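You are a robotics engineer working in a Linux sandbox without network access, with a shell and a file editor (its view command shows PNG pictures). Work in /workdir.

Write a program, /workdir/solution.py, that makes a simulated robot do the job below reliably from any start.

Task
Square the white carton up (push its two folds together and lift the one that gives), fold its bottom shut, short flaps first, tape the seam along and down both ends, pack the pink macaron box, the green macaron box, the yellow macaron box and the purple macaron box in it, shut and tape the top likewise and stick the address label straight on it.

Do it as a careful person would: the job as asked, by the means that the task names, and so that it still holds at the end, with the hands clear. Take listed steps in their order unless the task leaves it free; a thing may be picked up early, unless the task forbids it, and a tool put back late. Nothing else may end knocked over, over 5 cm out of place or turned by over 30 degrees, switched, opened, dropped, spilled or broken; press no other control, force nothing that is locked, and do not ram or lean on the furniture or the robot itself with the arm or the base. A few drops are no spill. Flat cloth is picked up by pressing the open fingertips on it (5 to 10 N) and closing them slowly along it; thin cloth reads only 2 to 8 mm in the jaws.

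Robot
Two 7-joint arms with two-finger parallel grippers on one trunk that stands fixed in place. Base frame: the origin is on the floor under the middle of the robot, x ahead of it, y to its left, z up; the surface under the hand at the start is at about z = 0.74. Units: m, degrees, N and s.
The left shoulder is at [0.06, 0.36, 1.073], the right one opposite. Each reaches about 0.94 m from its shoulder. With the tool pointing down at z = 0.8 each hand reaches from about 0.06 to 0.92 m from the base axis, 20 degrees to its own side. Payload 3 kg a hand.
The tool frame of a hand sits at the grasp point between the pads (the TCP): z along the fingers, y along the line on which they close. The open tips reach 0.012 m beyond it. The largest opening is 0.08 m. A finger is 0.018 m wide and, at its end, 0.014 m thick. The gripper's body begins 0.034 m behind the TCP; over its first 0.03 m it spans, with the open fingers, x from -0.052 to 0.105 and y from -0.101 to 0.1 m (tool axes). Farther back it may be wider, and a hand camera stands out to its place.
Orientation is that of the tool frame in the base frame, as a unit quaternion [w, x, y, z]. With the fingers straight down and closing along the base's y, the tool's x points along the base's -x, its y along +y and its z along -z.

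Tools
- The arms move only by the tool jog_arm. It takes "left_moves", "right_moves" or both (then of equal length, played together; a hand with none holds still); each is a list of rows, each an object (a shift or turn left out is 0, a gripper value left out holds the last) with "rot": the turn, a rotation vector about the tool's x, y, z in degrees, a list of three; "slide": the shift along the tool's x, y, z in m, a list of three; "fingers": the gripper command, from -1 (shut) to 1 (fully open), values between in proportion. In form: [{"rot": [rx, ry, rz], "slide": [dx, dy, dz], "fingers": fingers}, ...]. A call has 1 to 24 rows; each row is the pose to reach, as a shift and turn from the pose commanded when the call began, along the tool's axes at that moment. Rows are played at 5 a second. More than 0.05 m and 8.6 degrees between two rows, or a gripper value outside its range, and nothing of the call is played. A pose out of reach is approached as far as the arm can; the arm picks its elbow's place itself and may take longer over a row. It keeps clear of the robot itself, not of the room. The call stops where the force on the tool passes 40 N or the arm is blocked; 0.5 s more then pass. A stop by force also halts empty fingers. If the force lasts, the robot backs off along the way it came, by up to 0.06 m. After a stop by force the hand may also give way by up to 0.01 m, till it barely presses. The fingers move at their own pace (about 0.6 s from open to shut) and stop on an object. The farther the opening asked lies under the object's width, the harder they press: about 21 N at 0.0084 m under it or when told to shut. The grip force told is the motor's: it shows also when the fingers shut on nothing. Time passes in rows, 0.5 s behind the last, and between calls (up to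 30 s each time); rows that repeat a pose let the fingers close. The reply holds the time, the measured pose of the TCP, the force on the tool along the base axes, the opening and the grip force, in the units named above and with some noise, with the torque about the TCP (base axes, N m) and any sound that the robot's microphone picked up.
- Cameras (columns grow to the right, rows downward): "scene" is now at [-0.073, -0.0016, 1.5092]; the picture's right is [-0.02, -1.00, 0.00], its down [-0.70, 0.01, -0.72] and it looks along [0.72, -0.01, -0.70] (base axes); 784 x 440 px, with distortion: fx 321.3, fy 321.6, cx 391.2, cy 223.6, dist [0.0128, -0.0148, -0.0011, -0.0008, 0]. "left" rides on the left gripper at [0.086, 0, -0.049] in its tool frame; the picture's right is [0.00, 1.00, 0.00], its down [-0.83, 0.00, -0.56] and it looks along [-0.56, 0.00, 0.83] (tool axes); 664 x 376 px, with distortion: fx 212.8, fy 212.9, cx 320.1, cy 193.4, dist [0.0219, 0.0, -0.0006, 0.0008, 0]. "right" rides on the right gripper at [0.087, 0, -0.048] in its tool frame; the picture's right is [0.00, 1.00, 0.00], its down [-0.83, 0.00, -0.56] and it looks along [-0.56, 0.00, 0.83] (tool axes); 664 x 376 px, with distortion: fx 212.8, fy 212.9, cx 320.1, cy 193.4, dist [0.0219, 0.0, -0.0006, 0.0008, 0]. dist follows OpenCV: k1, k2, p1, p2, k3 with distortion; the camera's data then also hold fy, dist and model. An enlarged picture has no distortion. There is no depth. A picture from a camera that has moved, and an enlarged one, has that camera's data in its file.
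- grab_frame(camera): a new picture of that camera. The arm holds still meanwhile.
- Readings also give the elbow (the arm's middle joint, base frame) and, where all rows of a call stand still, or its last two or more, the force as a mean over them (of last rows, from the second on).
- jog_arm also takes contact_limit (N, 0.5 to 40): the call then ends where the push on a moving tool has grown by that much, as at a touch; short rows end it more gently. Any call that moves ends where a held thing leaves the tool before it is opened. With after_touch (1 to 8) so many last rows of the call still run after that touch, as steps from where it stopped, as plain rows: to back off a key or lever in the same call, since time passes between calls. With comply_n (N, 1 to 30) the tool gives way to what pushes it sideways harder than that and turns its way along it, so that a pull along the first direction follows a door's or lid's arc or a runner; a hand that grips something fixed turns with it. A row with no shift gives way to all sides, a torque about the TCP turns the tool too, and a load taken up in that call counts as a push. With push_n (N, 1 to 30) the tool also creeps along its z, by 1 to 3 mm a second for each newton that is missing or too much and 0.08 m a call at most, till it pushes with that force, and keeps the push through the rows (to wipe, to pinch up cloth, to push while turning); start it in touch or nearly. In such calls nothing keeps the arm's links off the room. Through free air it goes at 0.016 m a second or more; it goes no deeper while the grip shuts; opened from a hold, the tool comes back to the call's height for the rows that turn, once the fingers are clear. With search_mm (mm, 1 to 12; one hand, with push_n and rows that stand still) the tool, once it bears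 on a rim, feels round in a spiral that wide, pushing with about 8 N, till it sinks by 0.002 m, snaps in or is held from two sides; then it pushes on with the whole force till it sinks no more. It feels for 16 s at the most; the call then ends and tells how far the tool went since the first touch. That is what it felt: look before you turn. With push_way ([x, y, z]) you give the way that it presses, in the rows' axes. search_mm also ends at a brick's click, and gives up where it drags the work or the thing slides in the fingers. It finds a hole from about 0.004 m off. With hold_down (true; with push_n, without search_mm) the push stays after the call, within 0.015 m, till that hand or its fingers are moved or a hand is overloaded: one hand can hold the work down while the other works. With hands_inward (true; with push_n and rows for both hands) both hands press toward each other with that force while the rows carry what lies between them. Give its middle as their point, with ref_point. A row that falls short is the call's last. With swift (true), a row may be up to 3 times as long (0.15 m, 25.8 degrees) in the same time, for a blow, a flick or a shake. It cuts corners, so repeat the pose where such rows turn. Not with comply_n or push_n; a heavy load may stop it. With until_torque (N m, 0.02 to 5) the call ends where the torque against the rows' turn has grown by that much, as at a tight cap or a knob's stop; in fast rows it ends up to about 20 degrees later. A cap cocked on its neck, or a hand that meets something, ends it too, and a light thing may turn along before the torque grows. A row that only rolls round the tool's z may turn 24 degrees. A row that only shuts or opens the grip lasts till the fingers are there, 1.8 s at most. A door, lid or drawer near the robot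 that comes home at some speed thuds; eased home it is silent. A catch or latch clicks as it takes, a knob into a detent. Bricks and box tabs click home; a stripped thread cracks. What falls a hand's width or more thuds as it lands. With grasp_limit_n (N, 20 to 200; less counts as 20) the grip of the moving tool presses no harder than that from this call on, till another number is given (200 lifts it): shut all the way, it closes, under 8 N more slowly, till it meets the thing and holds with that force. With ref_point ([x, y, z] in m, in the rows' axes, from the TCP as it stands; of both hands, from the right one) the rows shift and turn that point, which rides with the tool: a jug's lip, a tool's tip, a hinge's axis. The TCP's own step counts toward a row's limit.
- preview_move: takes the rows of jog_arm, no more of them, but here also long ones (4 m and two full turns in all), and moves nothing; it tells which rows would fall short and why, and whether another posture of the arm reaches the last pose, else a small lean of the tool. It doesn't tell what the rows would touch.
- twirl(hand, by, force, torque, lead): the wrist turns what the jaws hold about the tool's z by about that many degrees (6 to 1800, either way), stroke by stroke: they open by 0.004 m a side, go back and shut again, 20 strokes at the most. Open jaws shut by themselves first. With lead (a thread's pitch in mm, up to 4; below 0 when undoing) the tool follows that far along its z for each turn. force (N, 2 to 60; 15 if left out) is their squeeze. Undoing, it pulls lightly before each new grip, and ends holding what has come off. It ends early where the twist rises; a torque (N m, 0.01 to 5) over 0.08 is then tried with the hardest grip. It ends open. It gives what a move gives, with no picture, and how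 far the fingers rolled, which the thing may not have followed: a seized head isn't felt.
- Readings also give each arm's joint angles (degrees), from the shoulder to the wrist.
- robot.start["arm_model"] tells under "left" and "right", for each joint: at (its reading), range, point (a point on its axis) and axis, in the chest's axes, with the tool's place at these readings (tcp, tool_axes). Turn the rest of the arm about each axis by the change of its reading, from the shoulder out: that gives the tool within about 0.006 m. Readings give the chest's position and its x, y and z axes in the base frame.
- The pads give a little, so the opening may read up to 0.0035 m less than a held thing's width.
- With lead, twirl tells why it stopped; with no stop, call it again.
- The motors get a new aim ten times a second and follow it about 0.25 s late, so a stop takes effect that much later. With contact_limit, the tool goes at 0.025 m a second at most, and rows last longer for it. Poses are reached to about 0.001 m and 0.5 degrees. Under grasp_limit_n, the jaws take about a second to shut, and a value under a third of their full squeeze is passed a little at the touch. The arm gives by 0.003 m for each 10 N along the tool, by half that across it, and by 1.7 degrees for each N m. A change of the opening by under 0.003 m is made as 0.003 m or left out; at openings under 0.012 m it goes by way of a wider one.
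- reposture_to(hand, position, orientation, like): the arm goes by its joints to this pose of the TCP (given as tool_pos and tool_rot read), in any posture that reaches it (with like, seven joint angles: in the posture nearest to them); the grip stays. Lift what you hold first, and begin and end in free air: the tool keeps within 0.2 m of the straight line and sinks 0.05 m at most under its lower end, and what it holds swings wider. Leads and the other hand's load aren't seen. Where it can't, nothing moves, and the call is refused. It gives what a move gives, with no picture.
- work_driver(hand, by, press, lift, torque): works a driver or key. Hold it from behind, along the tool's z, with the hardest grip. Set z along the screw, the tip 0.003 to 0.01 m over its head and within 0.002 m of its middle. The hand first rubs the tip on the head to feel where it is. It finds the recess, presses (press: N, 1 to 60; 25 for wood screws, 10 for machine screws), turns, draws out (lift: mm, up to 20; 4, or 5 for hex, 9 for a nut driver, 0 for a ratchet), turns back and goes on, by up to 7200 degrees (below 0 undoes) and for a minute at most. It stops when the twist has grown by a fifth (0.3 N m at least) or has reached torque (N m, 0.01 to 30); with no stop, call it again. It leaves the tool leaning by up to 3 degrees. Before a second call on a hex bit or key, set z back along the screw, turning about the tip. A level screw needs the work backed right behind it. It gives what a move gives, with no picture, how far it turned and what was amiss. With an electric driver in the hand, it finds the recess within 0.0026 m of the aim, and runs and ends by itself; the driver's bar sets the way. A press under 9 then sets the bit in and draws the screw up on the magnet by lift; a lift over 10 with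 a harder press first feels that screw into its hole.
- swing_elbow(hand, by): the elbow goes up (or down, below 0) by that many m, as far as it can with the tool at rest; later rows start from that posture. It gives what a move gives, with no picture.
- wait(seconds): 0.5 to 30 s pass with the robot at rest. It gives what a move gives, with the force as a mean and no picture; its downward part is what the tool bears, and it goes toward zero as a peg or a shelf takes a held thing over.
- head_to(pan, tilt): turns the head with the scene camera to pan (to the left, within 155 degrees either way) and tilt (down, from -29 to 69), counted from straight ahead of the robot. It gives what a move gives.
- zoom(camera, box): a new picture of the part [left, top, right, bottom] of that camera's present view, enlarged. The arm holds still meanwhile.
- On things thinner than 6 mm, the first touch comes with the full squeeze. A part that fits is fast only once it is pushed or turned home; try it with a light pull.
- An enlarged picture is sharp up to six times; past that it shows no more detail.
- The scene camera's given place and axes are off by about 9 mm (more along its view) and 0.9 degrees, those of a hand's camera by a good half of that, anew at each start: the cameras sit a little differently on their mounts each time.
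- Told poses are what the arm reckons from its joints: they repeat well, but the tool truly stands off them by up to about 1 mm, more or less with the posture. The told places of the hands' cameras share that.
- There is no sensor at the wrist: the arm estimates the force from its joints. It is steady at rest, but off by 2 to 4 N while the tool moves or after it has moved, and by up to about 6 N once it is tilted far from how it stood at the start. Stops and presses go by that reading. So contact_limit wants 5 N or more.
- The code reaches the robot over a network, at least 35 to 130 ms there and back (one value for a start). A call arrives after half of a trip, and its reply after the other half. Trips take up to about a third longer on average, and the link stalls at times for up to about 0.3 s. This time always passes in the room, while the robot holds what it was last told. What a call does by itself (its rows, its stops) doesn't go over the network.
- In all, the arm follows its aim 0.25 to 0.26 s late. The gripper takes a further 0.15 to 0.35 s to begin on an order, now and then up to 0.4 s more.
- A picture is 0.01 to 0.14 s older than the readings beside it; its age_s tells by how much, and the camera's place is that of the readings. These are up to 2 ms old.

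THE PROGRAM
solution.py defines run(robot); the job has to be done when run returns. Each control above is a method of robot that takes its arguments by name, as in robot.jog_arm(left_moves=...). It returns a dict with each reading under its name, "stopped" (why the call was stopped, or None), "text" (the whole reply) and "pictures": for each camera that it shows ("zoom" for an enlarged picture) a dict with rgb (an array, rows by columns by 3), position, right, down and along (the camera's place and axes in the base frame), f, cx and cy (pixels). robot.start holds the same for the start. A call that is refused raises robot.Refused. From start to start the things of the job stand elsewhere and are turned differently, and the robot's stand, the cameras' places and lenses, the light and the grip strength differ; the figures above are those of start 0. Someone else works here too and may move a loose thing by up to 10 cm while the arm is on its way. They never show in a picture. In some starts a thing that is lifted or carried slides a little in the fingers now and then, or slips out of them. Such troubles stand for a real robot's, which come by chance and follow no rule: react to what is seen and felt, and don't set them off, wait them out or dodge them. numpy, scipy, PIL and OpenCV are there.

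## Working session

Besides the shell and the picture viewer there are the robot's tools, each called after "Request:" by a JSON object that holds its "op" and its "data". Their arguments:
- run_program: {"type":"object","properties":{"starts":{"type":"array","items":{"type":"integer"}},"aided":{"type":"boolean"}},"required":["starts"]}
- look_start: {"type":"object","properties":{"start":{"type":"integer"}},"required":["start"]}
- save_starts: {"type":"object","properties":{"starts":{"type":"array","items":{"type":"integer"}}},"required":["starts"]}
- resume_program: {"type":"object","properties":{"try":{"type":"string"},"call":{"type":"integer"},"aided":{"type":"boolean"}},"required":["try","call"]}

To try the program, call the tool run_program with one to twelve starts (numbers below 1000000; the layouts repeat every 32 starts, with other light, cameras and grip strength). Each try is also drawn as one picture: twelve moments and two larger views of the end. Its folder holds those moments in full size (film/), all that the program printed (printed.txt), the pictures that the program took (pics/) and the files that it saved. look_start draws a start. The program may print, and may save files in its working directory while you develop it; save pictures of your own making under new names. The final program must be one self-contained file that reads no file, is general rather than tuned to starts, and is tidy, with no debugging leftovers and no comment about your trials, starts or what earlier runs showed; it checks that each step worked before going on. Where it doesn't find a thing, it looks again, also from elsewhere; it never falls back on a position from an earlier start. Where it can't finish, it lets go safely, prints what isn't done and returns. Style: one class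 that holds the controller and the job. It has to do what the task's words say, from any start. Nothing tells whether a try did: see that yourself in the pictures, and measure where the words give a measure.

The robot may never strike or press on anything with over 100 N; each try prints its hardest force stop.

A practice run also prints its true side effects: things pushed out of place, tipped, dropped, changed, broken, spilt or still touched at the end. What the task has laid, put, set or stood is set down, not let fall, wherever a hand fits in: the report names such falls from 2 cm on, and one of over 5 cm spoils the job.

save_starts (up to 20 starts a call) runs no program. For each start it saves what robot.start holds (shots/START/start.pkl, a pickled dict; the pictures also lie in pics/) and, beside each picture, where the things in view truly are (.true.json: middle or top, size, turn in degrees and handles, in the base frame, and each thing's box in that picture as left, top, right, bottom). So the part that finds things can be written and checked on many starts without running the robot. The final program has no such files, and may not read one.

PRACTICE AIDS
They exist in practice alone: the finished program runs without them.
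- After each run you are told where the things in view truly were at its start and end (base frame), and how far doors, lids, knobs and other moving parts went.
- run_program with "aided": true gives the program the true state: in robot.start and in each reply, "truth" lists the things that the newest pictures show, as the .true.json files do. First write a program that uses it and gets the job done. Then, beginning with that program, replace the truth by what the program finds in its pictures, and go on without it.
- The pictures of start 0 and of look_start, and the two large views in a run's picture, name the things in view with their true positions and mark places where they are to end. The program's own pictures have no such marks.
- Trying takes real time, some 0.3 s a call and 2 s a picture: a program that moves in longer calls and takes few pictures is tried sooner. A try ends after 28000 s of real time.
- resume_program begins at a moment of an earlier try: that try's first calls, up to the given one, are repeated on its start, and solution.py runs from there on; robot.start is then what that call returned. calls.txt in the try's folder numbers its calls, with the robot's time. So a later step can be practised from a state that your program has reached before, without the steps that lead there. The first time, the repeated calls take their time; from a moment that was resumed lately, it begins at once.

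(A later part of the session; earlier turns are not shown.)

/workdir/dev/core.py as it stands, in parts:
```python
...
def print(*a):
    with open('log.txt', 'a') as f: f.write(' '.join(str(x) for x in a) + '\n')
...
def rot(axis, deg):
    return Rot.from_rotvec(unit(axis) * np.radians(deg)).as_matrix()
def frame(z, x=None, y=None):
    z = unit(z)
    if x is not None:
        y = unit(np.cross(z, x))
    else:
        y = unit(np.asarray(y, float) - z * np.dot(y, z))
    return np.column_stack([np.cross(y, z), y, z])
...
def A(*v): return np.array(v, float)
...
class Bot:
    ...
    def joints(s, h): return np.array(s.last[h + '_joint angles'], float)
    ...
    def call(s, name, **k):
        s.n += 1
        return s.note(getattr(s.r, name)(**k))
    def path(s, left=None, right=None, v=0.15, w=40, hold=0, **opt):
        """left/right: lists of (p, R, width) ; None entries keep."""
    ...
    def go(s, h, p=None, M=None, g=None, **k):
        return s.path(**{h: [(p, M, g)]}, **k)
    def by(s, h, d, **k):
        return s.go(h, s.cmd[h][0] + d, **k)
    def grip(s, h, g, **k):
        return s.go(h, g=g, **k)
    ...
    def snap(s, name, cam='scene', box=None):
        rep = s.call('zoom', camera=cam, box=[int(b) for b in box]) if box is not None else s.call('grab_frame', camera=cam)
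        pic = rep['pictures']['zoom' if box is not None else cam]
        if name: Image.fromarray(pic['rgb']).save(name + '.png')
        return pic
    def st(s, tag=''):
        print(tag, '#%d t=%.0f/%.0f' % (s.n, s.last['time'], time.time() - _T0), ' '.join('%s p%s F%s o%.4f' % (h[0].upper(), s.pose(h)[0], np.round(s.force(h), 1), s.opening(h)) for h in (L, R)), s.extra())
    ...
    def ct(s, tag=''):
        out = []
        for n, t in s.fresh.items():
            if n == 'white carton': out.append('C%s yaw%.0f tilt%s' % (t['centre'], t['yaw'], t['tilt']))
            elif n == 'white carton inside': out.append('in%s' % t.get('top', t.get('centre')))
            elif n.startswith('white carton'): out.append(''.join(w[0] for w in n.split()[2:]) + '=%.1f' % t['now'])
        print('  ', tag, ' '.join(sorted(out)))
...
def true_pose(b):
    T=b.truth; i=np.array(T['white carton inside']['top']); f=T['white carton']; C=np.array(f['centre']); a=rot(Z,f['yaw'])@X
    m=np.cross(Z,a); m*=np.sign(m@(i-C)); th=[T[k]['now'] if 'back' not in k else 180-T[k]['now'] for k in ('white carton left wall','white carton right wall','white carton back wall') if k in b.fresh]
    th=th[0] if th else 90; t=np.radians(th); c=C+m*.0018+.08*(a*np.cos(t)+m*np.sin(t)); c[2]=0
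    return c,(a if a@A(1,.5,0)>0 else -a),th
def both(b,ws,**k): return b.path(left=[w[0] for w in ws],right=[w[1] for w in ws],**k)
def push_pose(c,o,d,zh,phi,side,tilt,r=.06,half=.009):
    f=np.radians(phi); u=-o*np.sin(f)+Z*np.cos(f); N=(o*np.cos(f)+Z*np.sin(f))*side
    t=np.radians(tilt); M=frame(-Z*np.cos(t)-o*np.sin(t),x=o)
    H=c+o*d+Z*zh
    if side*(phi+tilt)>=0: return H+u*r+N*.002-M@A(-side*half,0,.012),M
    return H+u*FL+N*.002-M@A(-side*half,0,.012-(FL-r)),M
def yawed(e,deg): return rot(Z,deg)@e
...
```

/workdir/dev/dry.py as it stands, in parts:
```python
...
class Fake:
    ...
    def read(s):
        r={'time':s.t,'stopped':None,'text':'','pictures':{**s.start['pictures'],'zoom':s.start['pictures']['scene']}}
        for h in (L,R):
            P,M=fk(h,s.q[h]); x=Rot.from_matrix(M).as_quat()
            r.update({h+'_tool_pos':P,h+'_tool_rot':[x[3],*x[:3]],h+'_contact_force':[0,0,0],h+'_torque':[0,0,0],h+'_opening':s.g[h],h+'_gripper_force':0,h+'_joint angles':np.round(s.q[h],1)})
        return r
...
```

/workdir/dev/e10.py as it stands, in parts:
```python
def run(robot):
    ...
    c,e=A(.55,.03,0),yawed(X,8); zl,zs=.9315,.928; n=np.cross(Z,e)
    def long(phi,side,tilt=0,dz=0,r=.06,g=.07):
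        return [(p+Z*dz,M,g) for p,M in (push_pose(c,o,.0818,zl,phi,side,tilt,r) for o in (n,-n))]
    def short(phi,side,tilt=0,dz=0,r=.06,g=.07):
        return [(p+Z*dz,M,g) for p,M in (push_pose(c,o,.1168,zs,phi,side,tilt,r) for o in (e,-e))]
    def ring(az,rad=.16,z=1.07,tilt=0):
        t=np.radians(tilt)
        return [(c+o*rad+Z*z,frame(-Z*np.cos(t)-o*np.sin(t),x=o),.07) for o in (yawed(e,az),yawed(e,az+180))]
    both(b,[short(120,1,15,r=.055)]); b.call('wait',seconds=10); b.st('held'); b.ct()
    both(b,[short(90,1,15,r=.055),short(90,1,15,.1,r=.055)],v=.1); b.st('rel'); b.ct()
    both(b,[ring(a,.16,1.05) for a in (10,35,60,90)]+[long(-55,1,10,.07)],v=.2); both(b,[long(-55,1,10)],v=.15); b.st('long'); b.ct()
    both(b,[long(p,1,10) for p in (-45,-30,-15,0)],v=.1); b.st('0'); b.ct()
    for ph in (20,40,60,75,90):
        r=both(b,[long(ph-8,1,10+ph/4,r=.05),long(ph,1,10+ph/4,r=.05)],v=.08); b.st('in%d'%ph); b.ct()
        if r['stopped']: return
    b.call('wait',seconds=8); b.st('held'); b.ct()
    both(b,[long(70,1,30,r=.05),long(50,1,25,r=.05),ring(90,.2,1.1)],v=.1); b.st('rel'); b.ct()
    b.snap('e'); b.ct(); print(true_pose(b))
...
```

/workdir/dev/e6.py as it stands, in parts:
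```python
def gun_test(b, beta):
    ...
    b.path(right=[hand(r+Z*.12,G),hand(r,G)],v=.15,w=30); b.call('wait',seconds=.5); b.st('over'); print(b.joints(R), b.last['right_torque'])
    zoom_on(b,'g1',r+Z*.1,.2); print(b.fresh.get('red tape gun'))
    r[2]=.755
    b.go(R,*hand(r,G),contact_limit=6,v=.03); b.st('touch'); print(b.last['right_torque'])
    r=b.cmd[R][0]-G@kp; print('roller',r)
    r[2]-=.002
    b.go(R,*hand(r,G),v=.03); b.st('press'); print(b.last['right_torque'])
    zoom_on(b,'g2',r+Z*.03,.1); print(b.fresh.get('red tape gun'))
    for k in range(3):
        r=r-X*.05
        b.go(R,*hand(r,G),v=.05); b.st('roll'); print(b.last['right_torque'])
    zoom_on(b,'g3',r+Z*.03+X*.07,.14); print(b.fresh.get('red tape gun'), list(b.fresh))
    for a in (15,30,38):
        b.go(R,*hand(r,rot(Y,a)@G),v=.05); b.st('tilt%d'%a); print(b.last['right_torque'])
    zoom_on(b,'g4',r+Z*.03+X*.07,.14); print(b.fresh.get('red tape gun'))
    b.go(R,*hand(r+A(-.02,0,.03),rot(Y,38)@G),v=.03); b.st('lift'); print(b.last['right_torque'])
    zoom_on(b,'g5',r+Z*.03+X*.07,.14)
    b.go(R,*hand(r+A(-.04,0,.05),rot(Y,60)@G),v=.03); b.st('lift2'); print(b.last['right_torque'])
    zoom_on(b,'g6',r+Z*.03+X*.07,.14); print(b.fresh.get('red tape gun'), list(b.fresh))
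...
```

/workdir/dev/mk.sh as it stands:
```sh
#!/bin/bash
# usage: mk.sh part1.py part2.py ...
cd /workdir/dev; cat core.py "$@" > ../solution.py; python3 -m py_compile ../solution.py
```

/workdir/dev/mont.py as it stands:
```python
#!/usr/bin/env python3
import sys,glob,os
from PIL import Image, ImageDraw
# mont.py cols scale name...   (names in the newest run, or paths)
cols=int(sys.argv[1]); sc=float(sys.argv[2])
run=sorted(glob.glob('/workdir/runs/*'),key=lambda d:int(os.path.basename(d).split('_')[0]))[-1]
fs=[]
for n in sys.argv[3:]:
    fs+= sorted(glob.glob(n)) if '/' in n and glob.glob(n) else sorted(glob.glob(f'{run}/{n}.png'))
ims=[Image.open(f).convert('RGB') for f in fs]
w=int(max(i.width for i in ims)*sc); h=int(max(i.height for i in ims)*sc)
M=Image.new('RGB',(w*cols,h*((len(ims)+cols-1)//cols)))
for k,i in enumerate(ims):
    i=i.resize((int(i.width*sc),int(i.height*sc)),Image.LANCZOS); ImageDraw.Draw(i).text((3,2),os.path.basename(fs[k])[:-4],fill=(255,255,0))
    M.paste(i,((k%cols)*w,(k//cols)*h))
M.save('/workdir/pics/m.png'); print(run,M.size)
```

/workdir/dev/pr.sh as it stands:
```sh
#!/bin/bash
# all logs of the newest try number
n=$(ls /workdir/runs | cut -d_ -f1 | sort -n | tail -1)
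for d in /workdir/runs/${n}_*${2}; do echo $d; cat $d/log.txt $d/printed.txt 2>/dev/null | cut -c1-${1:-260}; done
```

View /workdir/pics/m.png

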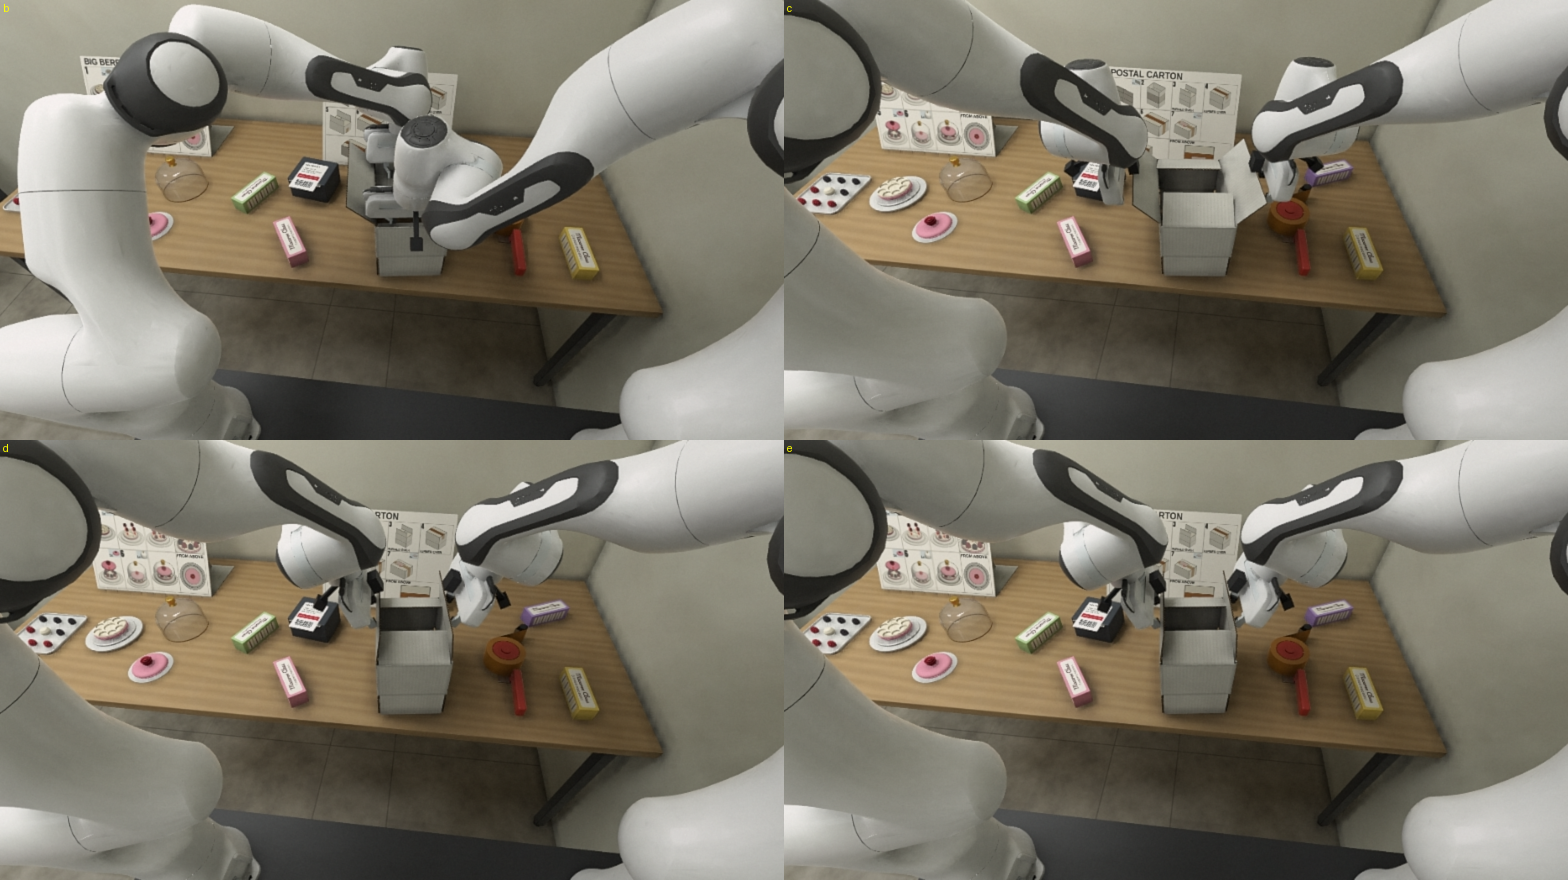

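```bash
cd /workdir/dev; sed -i 's/^cols=int/os.path.exists("\/workdir\/pics\/m.png") and os.remove("\/workdir\/pics\/m.png")\ncols=int/' mont.py
python3 - <<'EOF'
s=open('e10.py').read()
s=s.replace("""    both(b,[short(120,1,15,r=.055)]); b.call('wait',seconds=10); b.st('held'); b.ct()
""","""    for k in range(3):
        both(b,[short(118,1,15,r=.055)],v=.08); b.call('wait',seconds=20 if k==0 else 30); b.st('held'); b.ct()
        both(b,[short(100,1,15,r=.055),short(75,1,15,r=.055)],v=.08); b.st('rel'); b.ct()
""")
open('e10.py','w').write(s)
EOF
./mk.sh e10.py
```

```text
(no output)
```

Request:
{"op": "resume_program", "data": {"try": "014_start76", "call": 39, "aided": true}}

```text
start 76: the program ran to its end; ended at 167 s after 15 calls; force stops 1, the hardest at 48 N; side effects: pc carton back bottom is still touched; pc carton front bottom is still touched; picture: runs/016_start76/film.png
truly, at the start (base frame, m): white carton middle [0.64, 0.111, 0.742], turned -92.0 degrees; pink macaron box middle [0.496, 0.338, 0.762], turned 35.0 degrees; white carton inside top [0.59, 0.113, 0.823], turned -92.0 degrees; green macaron box middle [0.671, 0.5, 0.762], turned 156.0 degrees; yellow macaron box middle [0.539, -0.418, 0.762], turned -178.0 degrees; purple macaron box middle [0.86, -0.393, 0.762], turned -66.0 degrees; address label middle [0.703, 0.334, 0.815], turned -100.0 degrees; white carton right bottom flap middle [0.54, -0.08, 0.745], turned to -0.0 degrees (shut 90.0, open 0.0); white carton back bottom flap middle [0.538, -0.045, 0.751], turned to 0.0 degrees (shut 90.0, open 0.0); white carton back wall middle [0.634, -0.048, 0.751], turned to 178.0 degrees (shut 90.0, open 0.0); red tape gun middle [0.608, -0.247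, 0.769], turned -2.0 degrees; white carton back top flap middle [0.73, -0.052, 0.751], turned to 0.0 degrees (shut 90.0, open 0.0); white carton front bottom flap middle [0.543, 0.115, 0.742], turned to 0.0 degrees (shut 90.0, open 0.0); label feeder middle [0.729, 0.329, 0.777], turned -100.0 degrees; white carton left bottom flap middle [0.549, 0.15, 0.748], turned to 0.0 degrees (shut 90.0, open 0.0); white carton left wall middle [0.641, 0.146, 0.748], turned to 2.0 degrees (shut 90.0, open 0.0)
truly, at the end (base frame, m): white carton middle [0.541, 0.11, 0.876], turned -172.0 degrees; pink macaron box middle [0.496, 0.338, 0.762], turned 35.0 degrees; white carton inside top [0.552, 0.029, 0.926], turned -172.0 degrees; green macaron box middle [0.671, 0.5, 0.762], turned 156.0 degrees; yellow macaron box middle [0.539, -0.418, 0.762], turned -178.0 degrees; purple macaron box middle [0.86, -0.393, 0.762], turned -66.0 degrees; address label middle [0.703, 0.334, 0.815], turned -100.0 degrees; white carton front bottom flap middle [0.543, 0.097, 0.971], turned to 19.2 degrees (shut 90.0, open 0.0); white carton back bottom flap middle [0.561, -0.039, 0.971], turned to 18.6 degrees (shut 90.0, open 0.0); white carton back wall middle [0.563, -0.052, 0.876], turned to 90.1 degrees (shut 90.0, open 0.0); white carton left bottom flap middle [0.628, 0.039, 0.934], turned to 82.1 degrees (shut 90.0, open 0.0); white carton right bottom flap middle [0.476, 0.019, 0.933], turned to 82.8 degrees (shut 90.0, open 0.0); white carton left wall middle [0.667, 0.044, 0.876], turned to 89.9 degrees (shut 90.0, open 0.0); white carton right wall middle [0.436, 0.013, 0.876], turned to 89.9 degrees (shut 90.0, open 0.0); white carton front top flap middle [0.541, 0.111, 0.78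], turned to -1.0 degrees (shut 90.0, open 0.0); white carton back top flap middle [0.563, -0.052, 0.78], turned to -0.3 degrees (shut 90.0, open 0.0)
truly, parts that move: white carton right bottom flap turns from 90 (shut) to 0 (open) degrees: -0 at the start, -0 to 136.4 on the way, 82.8 at the end; white carton back bottom flap turns from 90 (shut) to 0 (open) degrees: 0 at the start, -57 to 19.6 on the way, 18.6 at the end; white carton back wall turns from 90 (shut) to 0 (open) degrees: 178 at the start, 89.8 to 178 on the way, 90.1 at the end; white carton back top flap turns from 90 (shut) to 0 (open) degrees: 0 at the start, -0.5 to 1.2 on the way, -0.3 at the end; white carton front bottom flap turns from 90 (shut) to 0 (open) degrees: 0 at the start, -50.6 to 19.2 on the way, 19.2 at the end; white carton left bottom flap turns from 90 (shut) to 0 (open) degrees: 0 at the start, 0 to 133.4 on the way, 82.1 at the end; white carton left wall turns from 90 (shut) to 0 (open) degrees: 2 at the start, 2 to 90.2 on the way, 89.9 at the end; white carton right wall turns from 90 (shut) to 0 (open) degrees: 88.5 at the start, 87.5 to 90.2 on the way, 89.9 at the end
```

```bash
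cd /workdir; dev/pr.sh 200; dev/mont.py 2 1 e f
```

```text
/workdir/runs/016_start76
    C[0.54, 0.112, 0.876] yaw-171 tilt90 bbf=-47.5 btf=1.1 bw=91.5 fbf=-44.5 in[0.553, 0.032, 0.926] lbf=131.1 ltf=0.0 lw=88.5 rbf=132.4 rtf=0.1 rw=88.5
held #2 t=88/44 L p[0.629  0.0406 0.9141] F[0.4 1.5 8.7] o0.0696 R p[0.4719 0.0195 0.9139] F[ 2.1  1.6 11.8] o0.0702 
    C[0.54, 0.112, 0.876] yaw-171 tilt90 bbf=-53.2 btf=1.2 bw=91.5 fbf=-45.2 in[0.553, 0.032, 0.926] lbf=133.4 ltf=0.0 lw=88.5 rbf=134.4 rtf=0.1 rw=88.5
rel #3 t=90/49 L p[0.6257 0.0407 0.9489] F[0.  2.8 0.4] o0.0696 R p[0.4736 0.0195 0.9499] F[0.7 2.2 0.7] o0.0705 
    C[0.54, 0.112, 0.876] yaw-170 tilt90 bbf=-37.8 bw=92.4 fbf=-37.7 ftf=-0.1 in[0.554, 0.031, 0.926] lbf=83.5 ltf=0.0 lw=87.6 rbf=90.5 rtf=0.1 rw=87.6
held #5 t=122/98 L p[0.6292 0.0408 0.9135] F[ 1.6  2.3 11.8] o0.0696 R p[0.471  0.0193 0.9134] F[2.3 0.1 8.8] o0.0702 
    C[0.54, 0.113, 0.876] yaw-171 tilt90 bbf=-54.5 btf=0.7 bw=91.8 fbf=-46.9 in[0.554, 0.032, 0.926] lbf=133.4 ltf=0.0 lw=88.2 rbf=136.4 rtf=0.1 rw=88.2
rel #6 t=123/100 L p[0.6258 0.0413 0.9488] F[ 1.7  0.7 -0.5] o0.0696 R p[0.4733 0.0189 0.9497] F[0.3 0.5 0.1] o0.0705 
    C[0.54, 0.112, 0.876] yaw-169 tilt90 bbf=-37.8 bw=92.4 fbf=-37.7 ftf=0.8 in[0.555, 0.031, 0.926] lbf=83.8 ltf=0.0 lw=87.6 rbf=89.4 rtf=0.1 rw=87.6
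held #8 t=155/141 L p[0.6291 0.0402 0.9134] F[-2.2  2.1 12.3] o0.0693 R p[0.4712 0.0195 0.9142] F[ 2.   1.1 10.9] o0.0702 
    C[0.541, 0.111, 0.876] yaw-170 tilt90 bbf=-57.0 btf=1.1 bw=92.5 fbf=-50.6 in[0.556, 0.031, 0.926] lbf=132.9 ltf=0.0 lw=87.5 rbf=136.4 rtf=0.1 rw=87.5
rel #9 t=156/144 L p[0.6258 0.0416 0.9493] F[-0.4  1.1 -1.6] o0.0696 R p[0.4729 0.0196 0.9499] F[-0.8  0.8  0.3] o0.0705 
    C[0.54, 0.111, 0.876] yaw-169 tilt90 bbf=-37.8 bw=92.4 fbf=-37.8 ftf=0.8 in[0.556, 0.03, 0.926] lbf=90.0 ltf=0.0 lw=87.6 rbf=91.6 rtf=0.1 rw=87.6
rel #10 t=158/146 L p[0.6238 0.0396 1.0353] F[1.2 2.1 0.4] o0.0696 R p[0.4748 0.0201 1.0369] F[-0.1  1.2  0.2] o0.0705 
    C[0.54, 0.111, 0.876] yaw-169 tilt90 bbf=-37.8 btf=1.0 bw=92.4 fbf=-37.7 in[0.555, 0.03, 0.926] lbf=91.4 ltf=0.0 lw=87.6 rbf=93.0 rtf=0.1 rw=87.6
long #12 t=164/152 L p[0.5284 0.1854 0.9632] F[ 2.4  1.1 -0.2] o0.0696 R p[ 0.57   -0.1251  0.9631] F[ 2.   0.9 -1.3] o0.0705 
    C[0.54, 0.111, 0.876] yaw-169 tilt90 bbf=-37.8 btf=1.0 bw=92.4 fbf=-37.7 ftf=0.8 in[0.555, 0.03, 0.926] lbf=91.4 lw=87.6 rbf=93.0 rw=87.6
0 #13 t=165/155 L p[0.5371 0.1239 0.9986] F[ 0.6  4.2 -1. ] o0.0696 R p[ 0.5611 -0.0634  0.9995] F[-0.5 -1.7 -1.8] o0.0705 
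    C[0.54, 0.111, 0.877] yaw-172 tilt90 bbf=-1.1 btf=1.0 bw=89.8 fbf=0.2 ftf=0.7 in[0.552, 0.031, 0.927] lbf=80.7 lw=90.2 rbf=82.7 rtf=0.1 rw=90.2
in20 #14 t=166/156 L p[0.5393 0.1089 0.9862] F[-2.2  9.8  3.1] o0.0696 R p[ 0.5603 -0.0498  0.9868] F[-0.3 -8.6  0.5] o0.0705 
    C[0.538, 0.109, 0.876] yaw-172 tilt90 bbf=19.5 btf=1.1 bw=90.2 fbf=17.2 ftf=0.5 in[0.549, 0.028, 0.926] lbf=81.4 ltf=0.0 lw=89.7 rbf=82.7 rw=89.7
   STOP: stopped in row 2 (left hand): the force on the tool passed its limit at 48 N (the readings are from 
in40 #15 t=167/158 L p[0.5428 0.11   0.9853] F[1.5 3.8 2.7] o0.0696 R p[ 0.563  -0.0486  0.9856] F[ 0.9 -1.  -3.2] o0.0705 
    C[0.541, 0.111, 0.876] yaw-172 tilt90 bbf=19.6 btf=-0.5 bw=90.1 fbf=19.2 ftf=-1.0 in[0.552, 0.03, 0.926] lbf=82.1 ltf=0.0 lw=89.9 rbf=82.8 rw=89.9
Traceback (most recent call last):
  File "/workdir/dev/mont.py", line 12, in <module>
    w=int(max(i.width for i in ims)*sc); h=int(max(i.height for i in ims)*sc)
          ~~~^^^^^^^^^^^^^^^^^^^^^^
ValueError: max() iterable argument is empty
```

```bash
cd /workdir
cd dev; cat > e11.py <<'EOF'
def run(robot):
    b = Bot(robot); b.ct()
    c,e=A(.551,.031,0),yawed(X,8); zl,zs=.9315,.928; n=np.cross(Z,e)
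    def long(phi,side,tilt=0,dz=0,r=.06,g=.07):
        return [(p+Z*dz,M,g) for p,M in (push_pose(c,o,.0818,zl,phi,side,tilt,r) for o in (n,-n))]
    def ring(az,rad=.16,z=1.07,tilt=0):
        t=np.radians(tilt)
        return [(c+o*rad+Z*z,frame(-Z*np.cos(t)-o*np.sin(t),x=o),.07) for o in (yawed(e,az),yawed(e,az+180))]
    Mb=frame(-Z+n*-.1,x=n); pb=c+n*.04+Z*zs
    both(b,[ring(a,.16,1.05) for a in (10,35,60,90)]+[[(pb+Z*.12,Mb,.02),long(-55,1,10,.07)[1]]],v=.2)
    both(b,[[(pb+Z*.014,Mb,.02),long(-55,1,10)[1]]],v=.12); b.st('in'); b.ct()
    b.grip(L,.05,hold=2); b.st('brace'); b.ct(); print(b.last['left_gripper_force'])
    b.go(L,pb-Z*.001,v=.04); b.st('down'); b.ct()
    b.path(right=[long(p,1,10)[1] for p in (-45,-30,-15,0)],v=.1); b.st('0'); b.ct()
    for ph in (30,60,90):
        r=b.path(right=[long(ph-15,1,10+ph/4,r=.05)[1],long(ph,1,10+ph/4,r=.05)[1]],v=.08); b.st('in%d'%ph); b.ct()
        if r['stopped']: return
    b.by(R,-Z*.004); b.snap('d')
    b.grip(L,.02,hold=1); b.st('free'); b.ct()
    b.path(left=[(pb+Z*.11,),long(-55,1,10,.07)[0],long(-55,1,10)[0]],v=.2)
    b.path(left=[long(p,1,10)[0] for p in (-45,-30,-15,0)],v=.1); b.st('0'); b.ct()
    for ph in (30,60,90):
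        r=b.path(left=[long(ph-15,1,10+ph/4,r=.05)[0],long(ph,1,10+ph/4,r=.05)[0]],v=.08); b.st('in%d'%ph); b.ct()
        if r['stopped']: return
    b.by(L,-Z*.004)
    b.call('wait',seconds=6); b.st('held'); b.ct()
    both(b,[long(70,1,30,r=.05),long(50,1,25,r=.05),ring(90,.2,1.1)],v=.1); b.st('rel'); b.ct()
    b.snap('e'); b.ct(); print(true_pose(b))
    T=b.truth['red tape gun']; G0=rot(Z,T['yaw']); gc=np.array(T['centre']); u,v,w=G0.T
    p=gc-u*.04-v*.0165; p[2]=.768; M=frame(-w,x=-u)
    b.path(right=[(p+Z*.25,M,.05),(p+Z*.06,)],v=.24); b.go(R,p,v=.1); b.grip(R,0); b.st('grip')
    roller=gc+u*.1415-v*.0505; roller[2]=.769; kM=G0.T@M; kp=G0.T@(p-roller); print(kM,kp)
    def gun(s,z,gam,lat=0):
        G=rot(n,gam)@np.column_stack([-Z,e,-n]); return c+e*s+n*lat+Z*z+G@kp,G@kM
    b.path(right=[(p+Z*.3,),gun(.15,1.0,10,-.1),gun(.15,.99,10)],v=.2); b.st('ready'); print(b.joints(R))
    Ml=rot(n,-20)@frame(-Z,x=-e)
    b.path(left=[(c-e*.08+Z*1.06,Ml,.05),(c-e*.075+Z*.99,)],v=.2); b.go(L,c-e*.075+Z*.944,v=.05); b.st('hold'); b.ct()
    b.snap('f')
EOF
python3 dry.py e11.py 2>&1 | grep -A1 -E '!!|Error|line' | cut -c1-220; ./mk.sh e11.py
```

```text
(no output)
```

Request:
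{"op": "resume_program", "data": {"try": "015_start76", "call": 42, "aided": true}}

```text
start 76: the program ran to its end; ended at 104 s after 16 calls; force stops 1, the hardest at 40 N; side effects: pc carton back bottom is still touched; pc carton front bottom is still touched; picture: runs/017_start76/film.png
truly, at the start (base frame, m): white carton middle [0.64, 0.111, 0.742], turned -92.0 degrees; pink macaron box middle [0.496, 0.338, 0.762], turned 35.0 degrees; white carton inside top [0.59, 0.113, 0.823], turned -92.0 degrees; green macaron box middle [0.671, 0.5, 0.762], turned 156.0 degrees; yellow macaron box middle [0.539, -0.418, 0.762], turned -178.0 degrees; purple macaron box middle [0.86, -0.393, 0.762], turned -66.0 degrees; address label middle [0.703, 0.334, 0.815], turned -100.0 degrees; white carton right bottom flap middle [0.54, -0.08, 0.745], turned to -0.0 degrees (shut 90.0, open 0.0); white carton back bottom flap middle [0.538, -0.045, 0.751], turned to 0.0 degrees (shut 90.0, open 0.0); white carton back wall middle [0.634, -0.048, 0.751], turned to 178.0 degrees (shut 90.0, open 0.0); red tape gun middle [0.608, -0.247, 0.769], turned -2.0 degrees; white carton back top flap middle [0.73, -0.052, 0.751], turned to 0.0 degrees (shut 90.0, open 0.0); white carton front bottom flap middle [0.543, 0.115, 0.742], turned to 0.0 degrees (shut 90.0, open 0.0); label feeder middle [0.729, 0.329, 0.777], turned -100.0 degrees; white carton left bottom flap middle [0.549, 0.15, 0.748], turned to 0.0 degrees (shut 90.0, open 0.0); white carton left wall middle [0.641, 0.146, 0.748], turned to 2.0 degrees (shut 90.0, open 0.0)
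truly, at the end (base frame, m): white carton middle [0.547, 0.098, 0.876], turned -169.0 degrees; pink macaron box middle [0.496, 0.338, 0.762], turned 35.0 degrees; white carton inside top [0.563, 0.018, 0.926], turned -169.0 degrees; green macaron box middle [0.671, 0.5, 0.762], turned 156.0 degrees; yellow macaron box middle [0.539, -0.418, 0.762], turned -178.0 degrees; purple macaron box middle [0.86, -0.393, 0.762], turned -66.0 degrees; address label middle [0.703, 0.334, 0.815], turned -100.0 degrees; white carton back bottom flap middle [0.567, -0.024, 0.933], turned to 88.7 degrees (shut 90.0, open 0.0); white carton front bottom flap middle [0.555, 0.058, 0.937], turned to 82.4 degrees (shut 90.0, open 0.0); white carton right bottom flap middle [0.487, 0.001, 0.928], turned to 89.7 degrees (shut 90.0, open 0.0); white carton back wall middle [0.575, -0.063, 0.876], turned to 91.5 degrees (shut 90.0, open 0.0); white carton left bottom flap middle [0.636, 0.033, 0.928], turned to 89.6 degrees (shut 90.0, open 0.0); white carton right wall middle [0.447, -0.006, 0.876], turned to 88.5 degrees (shut 90.0, open 0.0); white carton left wall middle [0.676, 0.04, 0.876], turned to 88.5 degrees (shut 90.0, open 0.0); white carton front top flap middle [0.547, 0.096, 0.78], turned to 2.7 degrees (shut 90.0, open 0.0); white carton back top flap middle [0.575, -0.063, 0.78], turned to 0.1 degrees (shut 90.0, open 0.0)
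truly, parts that move: white carton right bottom flap turns from 90 (shut) to 0 (open) degrees: -0 at the start, -0 to 135.6 on the way, 89.7 at the end; white carton back bottom flap turns from 90 (shut) to 0 (open) degrees: 0 at the start, -56.6 to 90.7 on the way, 88.7 at the end; white carton back wall turns from 90 (shut) to 0 (open) degrees: 178 at the start, 91.3 to 178 on the way, 91.5 at the end; white carton back top flap turns from 90 (shut) to 0 (open) degrees: 0 at the start, -0.5 to 2.6 on the way, 0.1 at the end; white carton front bottom flap turns from 90 (shut) to 0 (open) degrees: 0 at the start, -47.8 to 82.5 on the way, 82.4 at the end; white carton left bottom flap turns from 90 (shut) to 0 (open) degrees: 0 at the start, 0 to 135.1 on the way, 89.6 at the end; white carton left wall turns from 90 (shut) to 0 (open) degrees: 2 at the start, 2 to 88.7 on the way, 88.5 at the end; white carton right wall turns from 90 (shut) to 0 (open) degrees: 88.5 at the start, 87.6 to 88.7 on the way, 88.5 at the end
```

```bash
cd /workdir; dev/pr.sh 200; dev/mont.py 2 1 d e f
```

```text
/workdir/runs/017_start76
    C[0.54, 0.112, 0.876] yaw-170 tilt90 bbf=-37.8 btf=1.2 bw=92.4 fbf=-37.8 in[0.554, 0.031, 0.926] lbf=89.5 ltf=0.0 lw=87.6 rbf=91.1 rtf=0.1 rw=87.6
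in #2 t=87/39 L p[0.5452 0.0704 0.9424] F[0.2 3.3 1.1] o0.0206 R p[ 0.5718 -0.1248  0.9653] F[-0.3  0.9 -0.7] o0.0705 
    C[0.541, 0.104, 0.876] yaw-170 tilt90 bbf=-37.8 btf=1.3 bw=92.4 fbf=-44.1 ftf=-1.3 in[0.555, 0.023, 0.926] lbf=82.3 ltf=0.0 lw=87.6 rbf=91.0 rw=87.6
brace #3 t=89/41 L p[0.5451 0.0705 0.9424] F[1.4 4.3 1.4] o0.0505 R p[ 0.5717 -0.1249  0.9654] F[-0.3  0.8 -0.7] o0.0705 
    C[0.543, 0.103, 0.876] yaw-168 tilt90 bbf=-37.8 btf=1.3 bw=92.4 fbf=-37.8 ftf=-1.2 in[0.56, 0.023, 0.926] lbf=81.4 lw=87.6 rbf=91.0 rtf=0.1 rw=87.6
0.0
down #4 t=90/43 L p[0.5459 0.0721 0.9307] F[-1.   6.7  7.8] o0.0505 R p[ 0.5716 -0.1249  0.9655] F[-0.2  0.6 -0.7] o0.0705 
    C[0.546, 0.094, 0.876] yaw-168 tilt90 bbf=-35.3 btf=2.6 bw=92.4 fbf=-47.8 ftf=-4.9 in[0.562, 0.014, 0.926] lbf=86.2 lw=87.6 rbf=99.4 rtf=0.1 rw=87.6
0 #5 t=91/47 L p[0.5466 0.0724 0.9305] F[0.8 8.1 8.8] o0.0505 R p[ 0.5633 -0.0637  1.002 ] F[-1.1 -3.2 -2.3] o0.0705 
    C[0.547, 0.091, 0.876] yaw-168 tilt86 bbf=17.9 bw=92.0 fbf=-44.5 ftf=-7.8 in[0.563, 0.014, 0.931] lbf=87.0 ltf=0.0 lw=88.0 rbf=100.0 rtf=0.1 rw=88.0
in30 #6 t=93/50 L p[0.5467 0.0731 0.9307] F[-1.1  8.5  8.9] o0.0505 R p[ 0.5605 -0.0413  0.9855] F[ 1.2 -6.9  1.7] o0.0705 
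    C[0.547, 0.093, 0.876] yaw-169 tilt87 bbf=46.6 bw=91.3 fbf=-44.9 ftf=-4.5 in[0.562, 0.016, 0.93] lbf=86.7 ltf=0.0 lw=88.7 rbf=99.8 rtf=0.1 rw=88.7
in60 #7 t=94/52 L p[0.5467 0.073  0.9307] F[0.4 7.5 9. ] o0.0505 R p[ 0.5584 -0.0238  0.9673] F[ 1.3 -6.5  2.2] o0.0705 
    C[0.546, 0.096, 0.876] yaw-169 tilt90 bbf=66.9 btf=1.5 bw=91.4 fbf=-47.5 ftf=1.8 in[0.562, 0.016, 0.926] lbf=87.7 lw=88.6 rbf=99.4 rtf=0.1 rw=88.6
in90 #8 t=94/54 L p[0.5466 0.0728 0.9307] F[3.2 7.6 7. ] o0.0505 R p[ 0.5586 -0.0169  0.9482] F[-0.7 -6.8 18.9] o0.0705 
    C[0.546, 0.096, 0.876] yaw-169 tilt90 bbf=90.7 btf=1.5 bw=91.4 fbf=-47.7 ftf=1.5 in[0.562, 0.015, 0.926] lbf=94.1 lw=88.6 rbf=99.4 rtf=0.1 rw=88.6
   SHORT right 0.0136 0.6 [-10.5  20.3  41.9 122.2  30.5  34.3 -94.5] 
free #11 t=97/60 L p[0.5468 0.0728 0.9306] F[2.7 7.7 7.3] o0.0206 R p[ 0.5586 -0.0166  0.9481] F[-4.8 -8.6 28.4] o0.0705 
    C[0.546, 0.096, 0.876] yaw-169 tilt90 bbf=90.7 btf=1.3 bw=91.4 fbf=-47.1 ftf=1.7 in[0.562, 0.016, 0.926] lbf=94.2 lw=88.7 rbf=98.4 rw=88.7
0 #13 t=101/69 L p[0.5379 0.1252 1.0037] F[2.3 4.3 1.6] o0.0696 R p[ 0.5583 -0.0149  0.948 ] F[-3.9 -1.8 29.8] o0.0705 
    C[0.546, 0.098, 0.876] yaw-169 tilt90 bbf=90.6 btf=0.1 bw=91.3 fbf=-12.2 in[0.562, 0.017, 0.926] lbf=94.0 lw=88.7 rbf=97.7 rtf=0.1 rw=88.7
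in30 #14 t=102/73 L p[0.5409 0.1017 0.9867] F[0.2 3.9 3.5] o0.0696 R p[ 0.5585 -0.0156  0.9482] F[-3.8 -3.2 28.7] o0.0705 
    C[0.546, 0.097, 0.876] yaw-169 tilt90 bbf=90.6 btf=0.6 bw=91.3 fbf=12.4 in[0.562, 0.017, 0.926] lbf=94.0 lw=88.7 rbf=97.6 rtf=0.1 rw=88.7
in60 #15 t=103/75 L p[0.5443 0.0828 0.9694] F[0.6 1.6 9.7] o0.0696 R p[ 0.5583 -0.0149  0.948 ] F[-2.8 -3.3 28.8] o0.0705 
    C[0.546, 0.098, 0.876] yaw-169 tilt90 bbf=90.6 btf=0.1 bw=91.3 fbf=46.1 ftf=2.9 in[0.562, 0.017, 0.926] lbf=94.0 lw=88.7 rbf=97.5 rw=88.7
   STOP: stopped in row 2 (left hand): the force on the tool passed its limit at 40 N (the readings are from 
in90 #16 t=104/77 L p[0.5472 0.0759 0.9515] F[-1.   2.8 10.6] o0.0693 R p[ 0.5595 -0.0141  0.9499] F[ 1.2 -1.8  3.3] o0.0705 
    C[0.547, 0.098, 0.876] yaw-169 tilt90 bbf=88.7 btf=0.1 bw=91.5 fbf=82.5 ftf=2.7 in[0.563, 0.018, 0.926] lbf=89.6 lw=88.5 rbf=89.7 rw=88.5
/workdir/runs/017_start76 (1568, 440)
```

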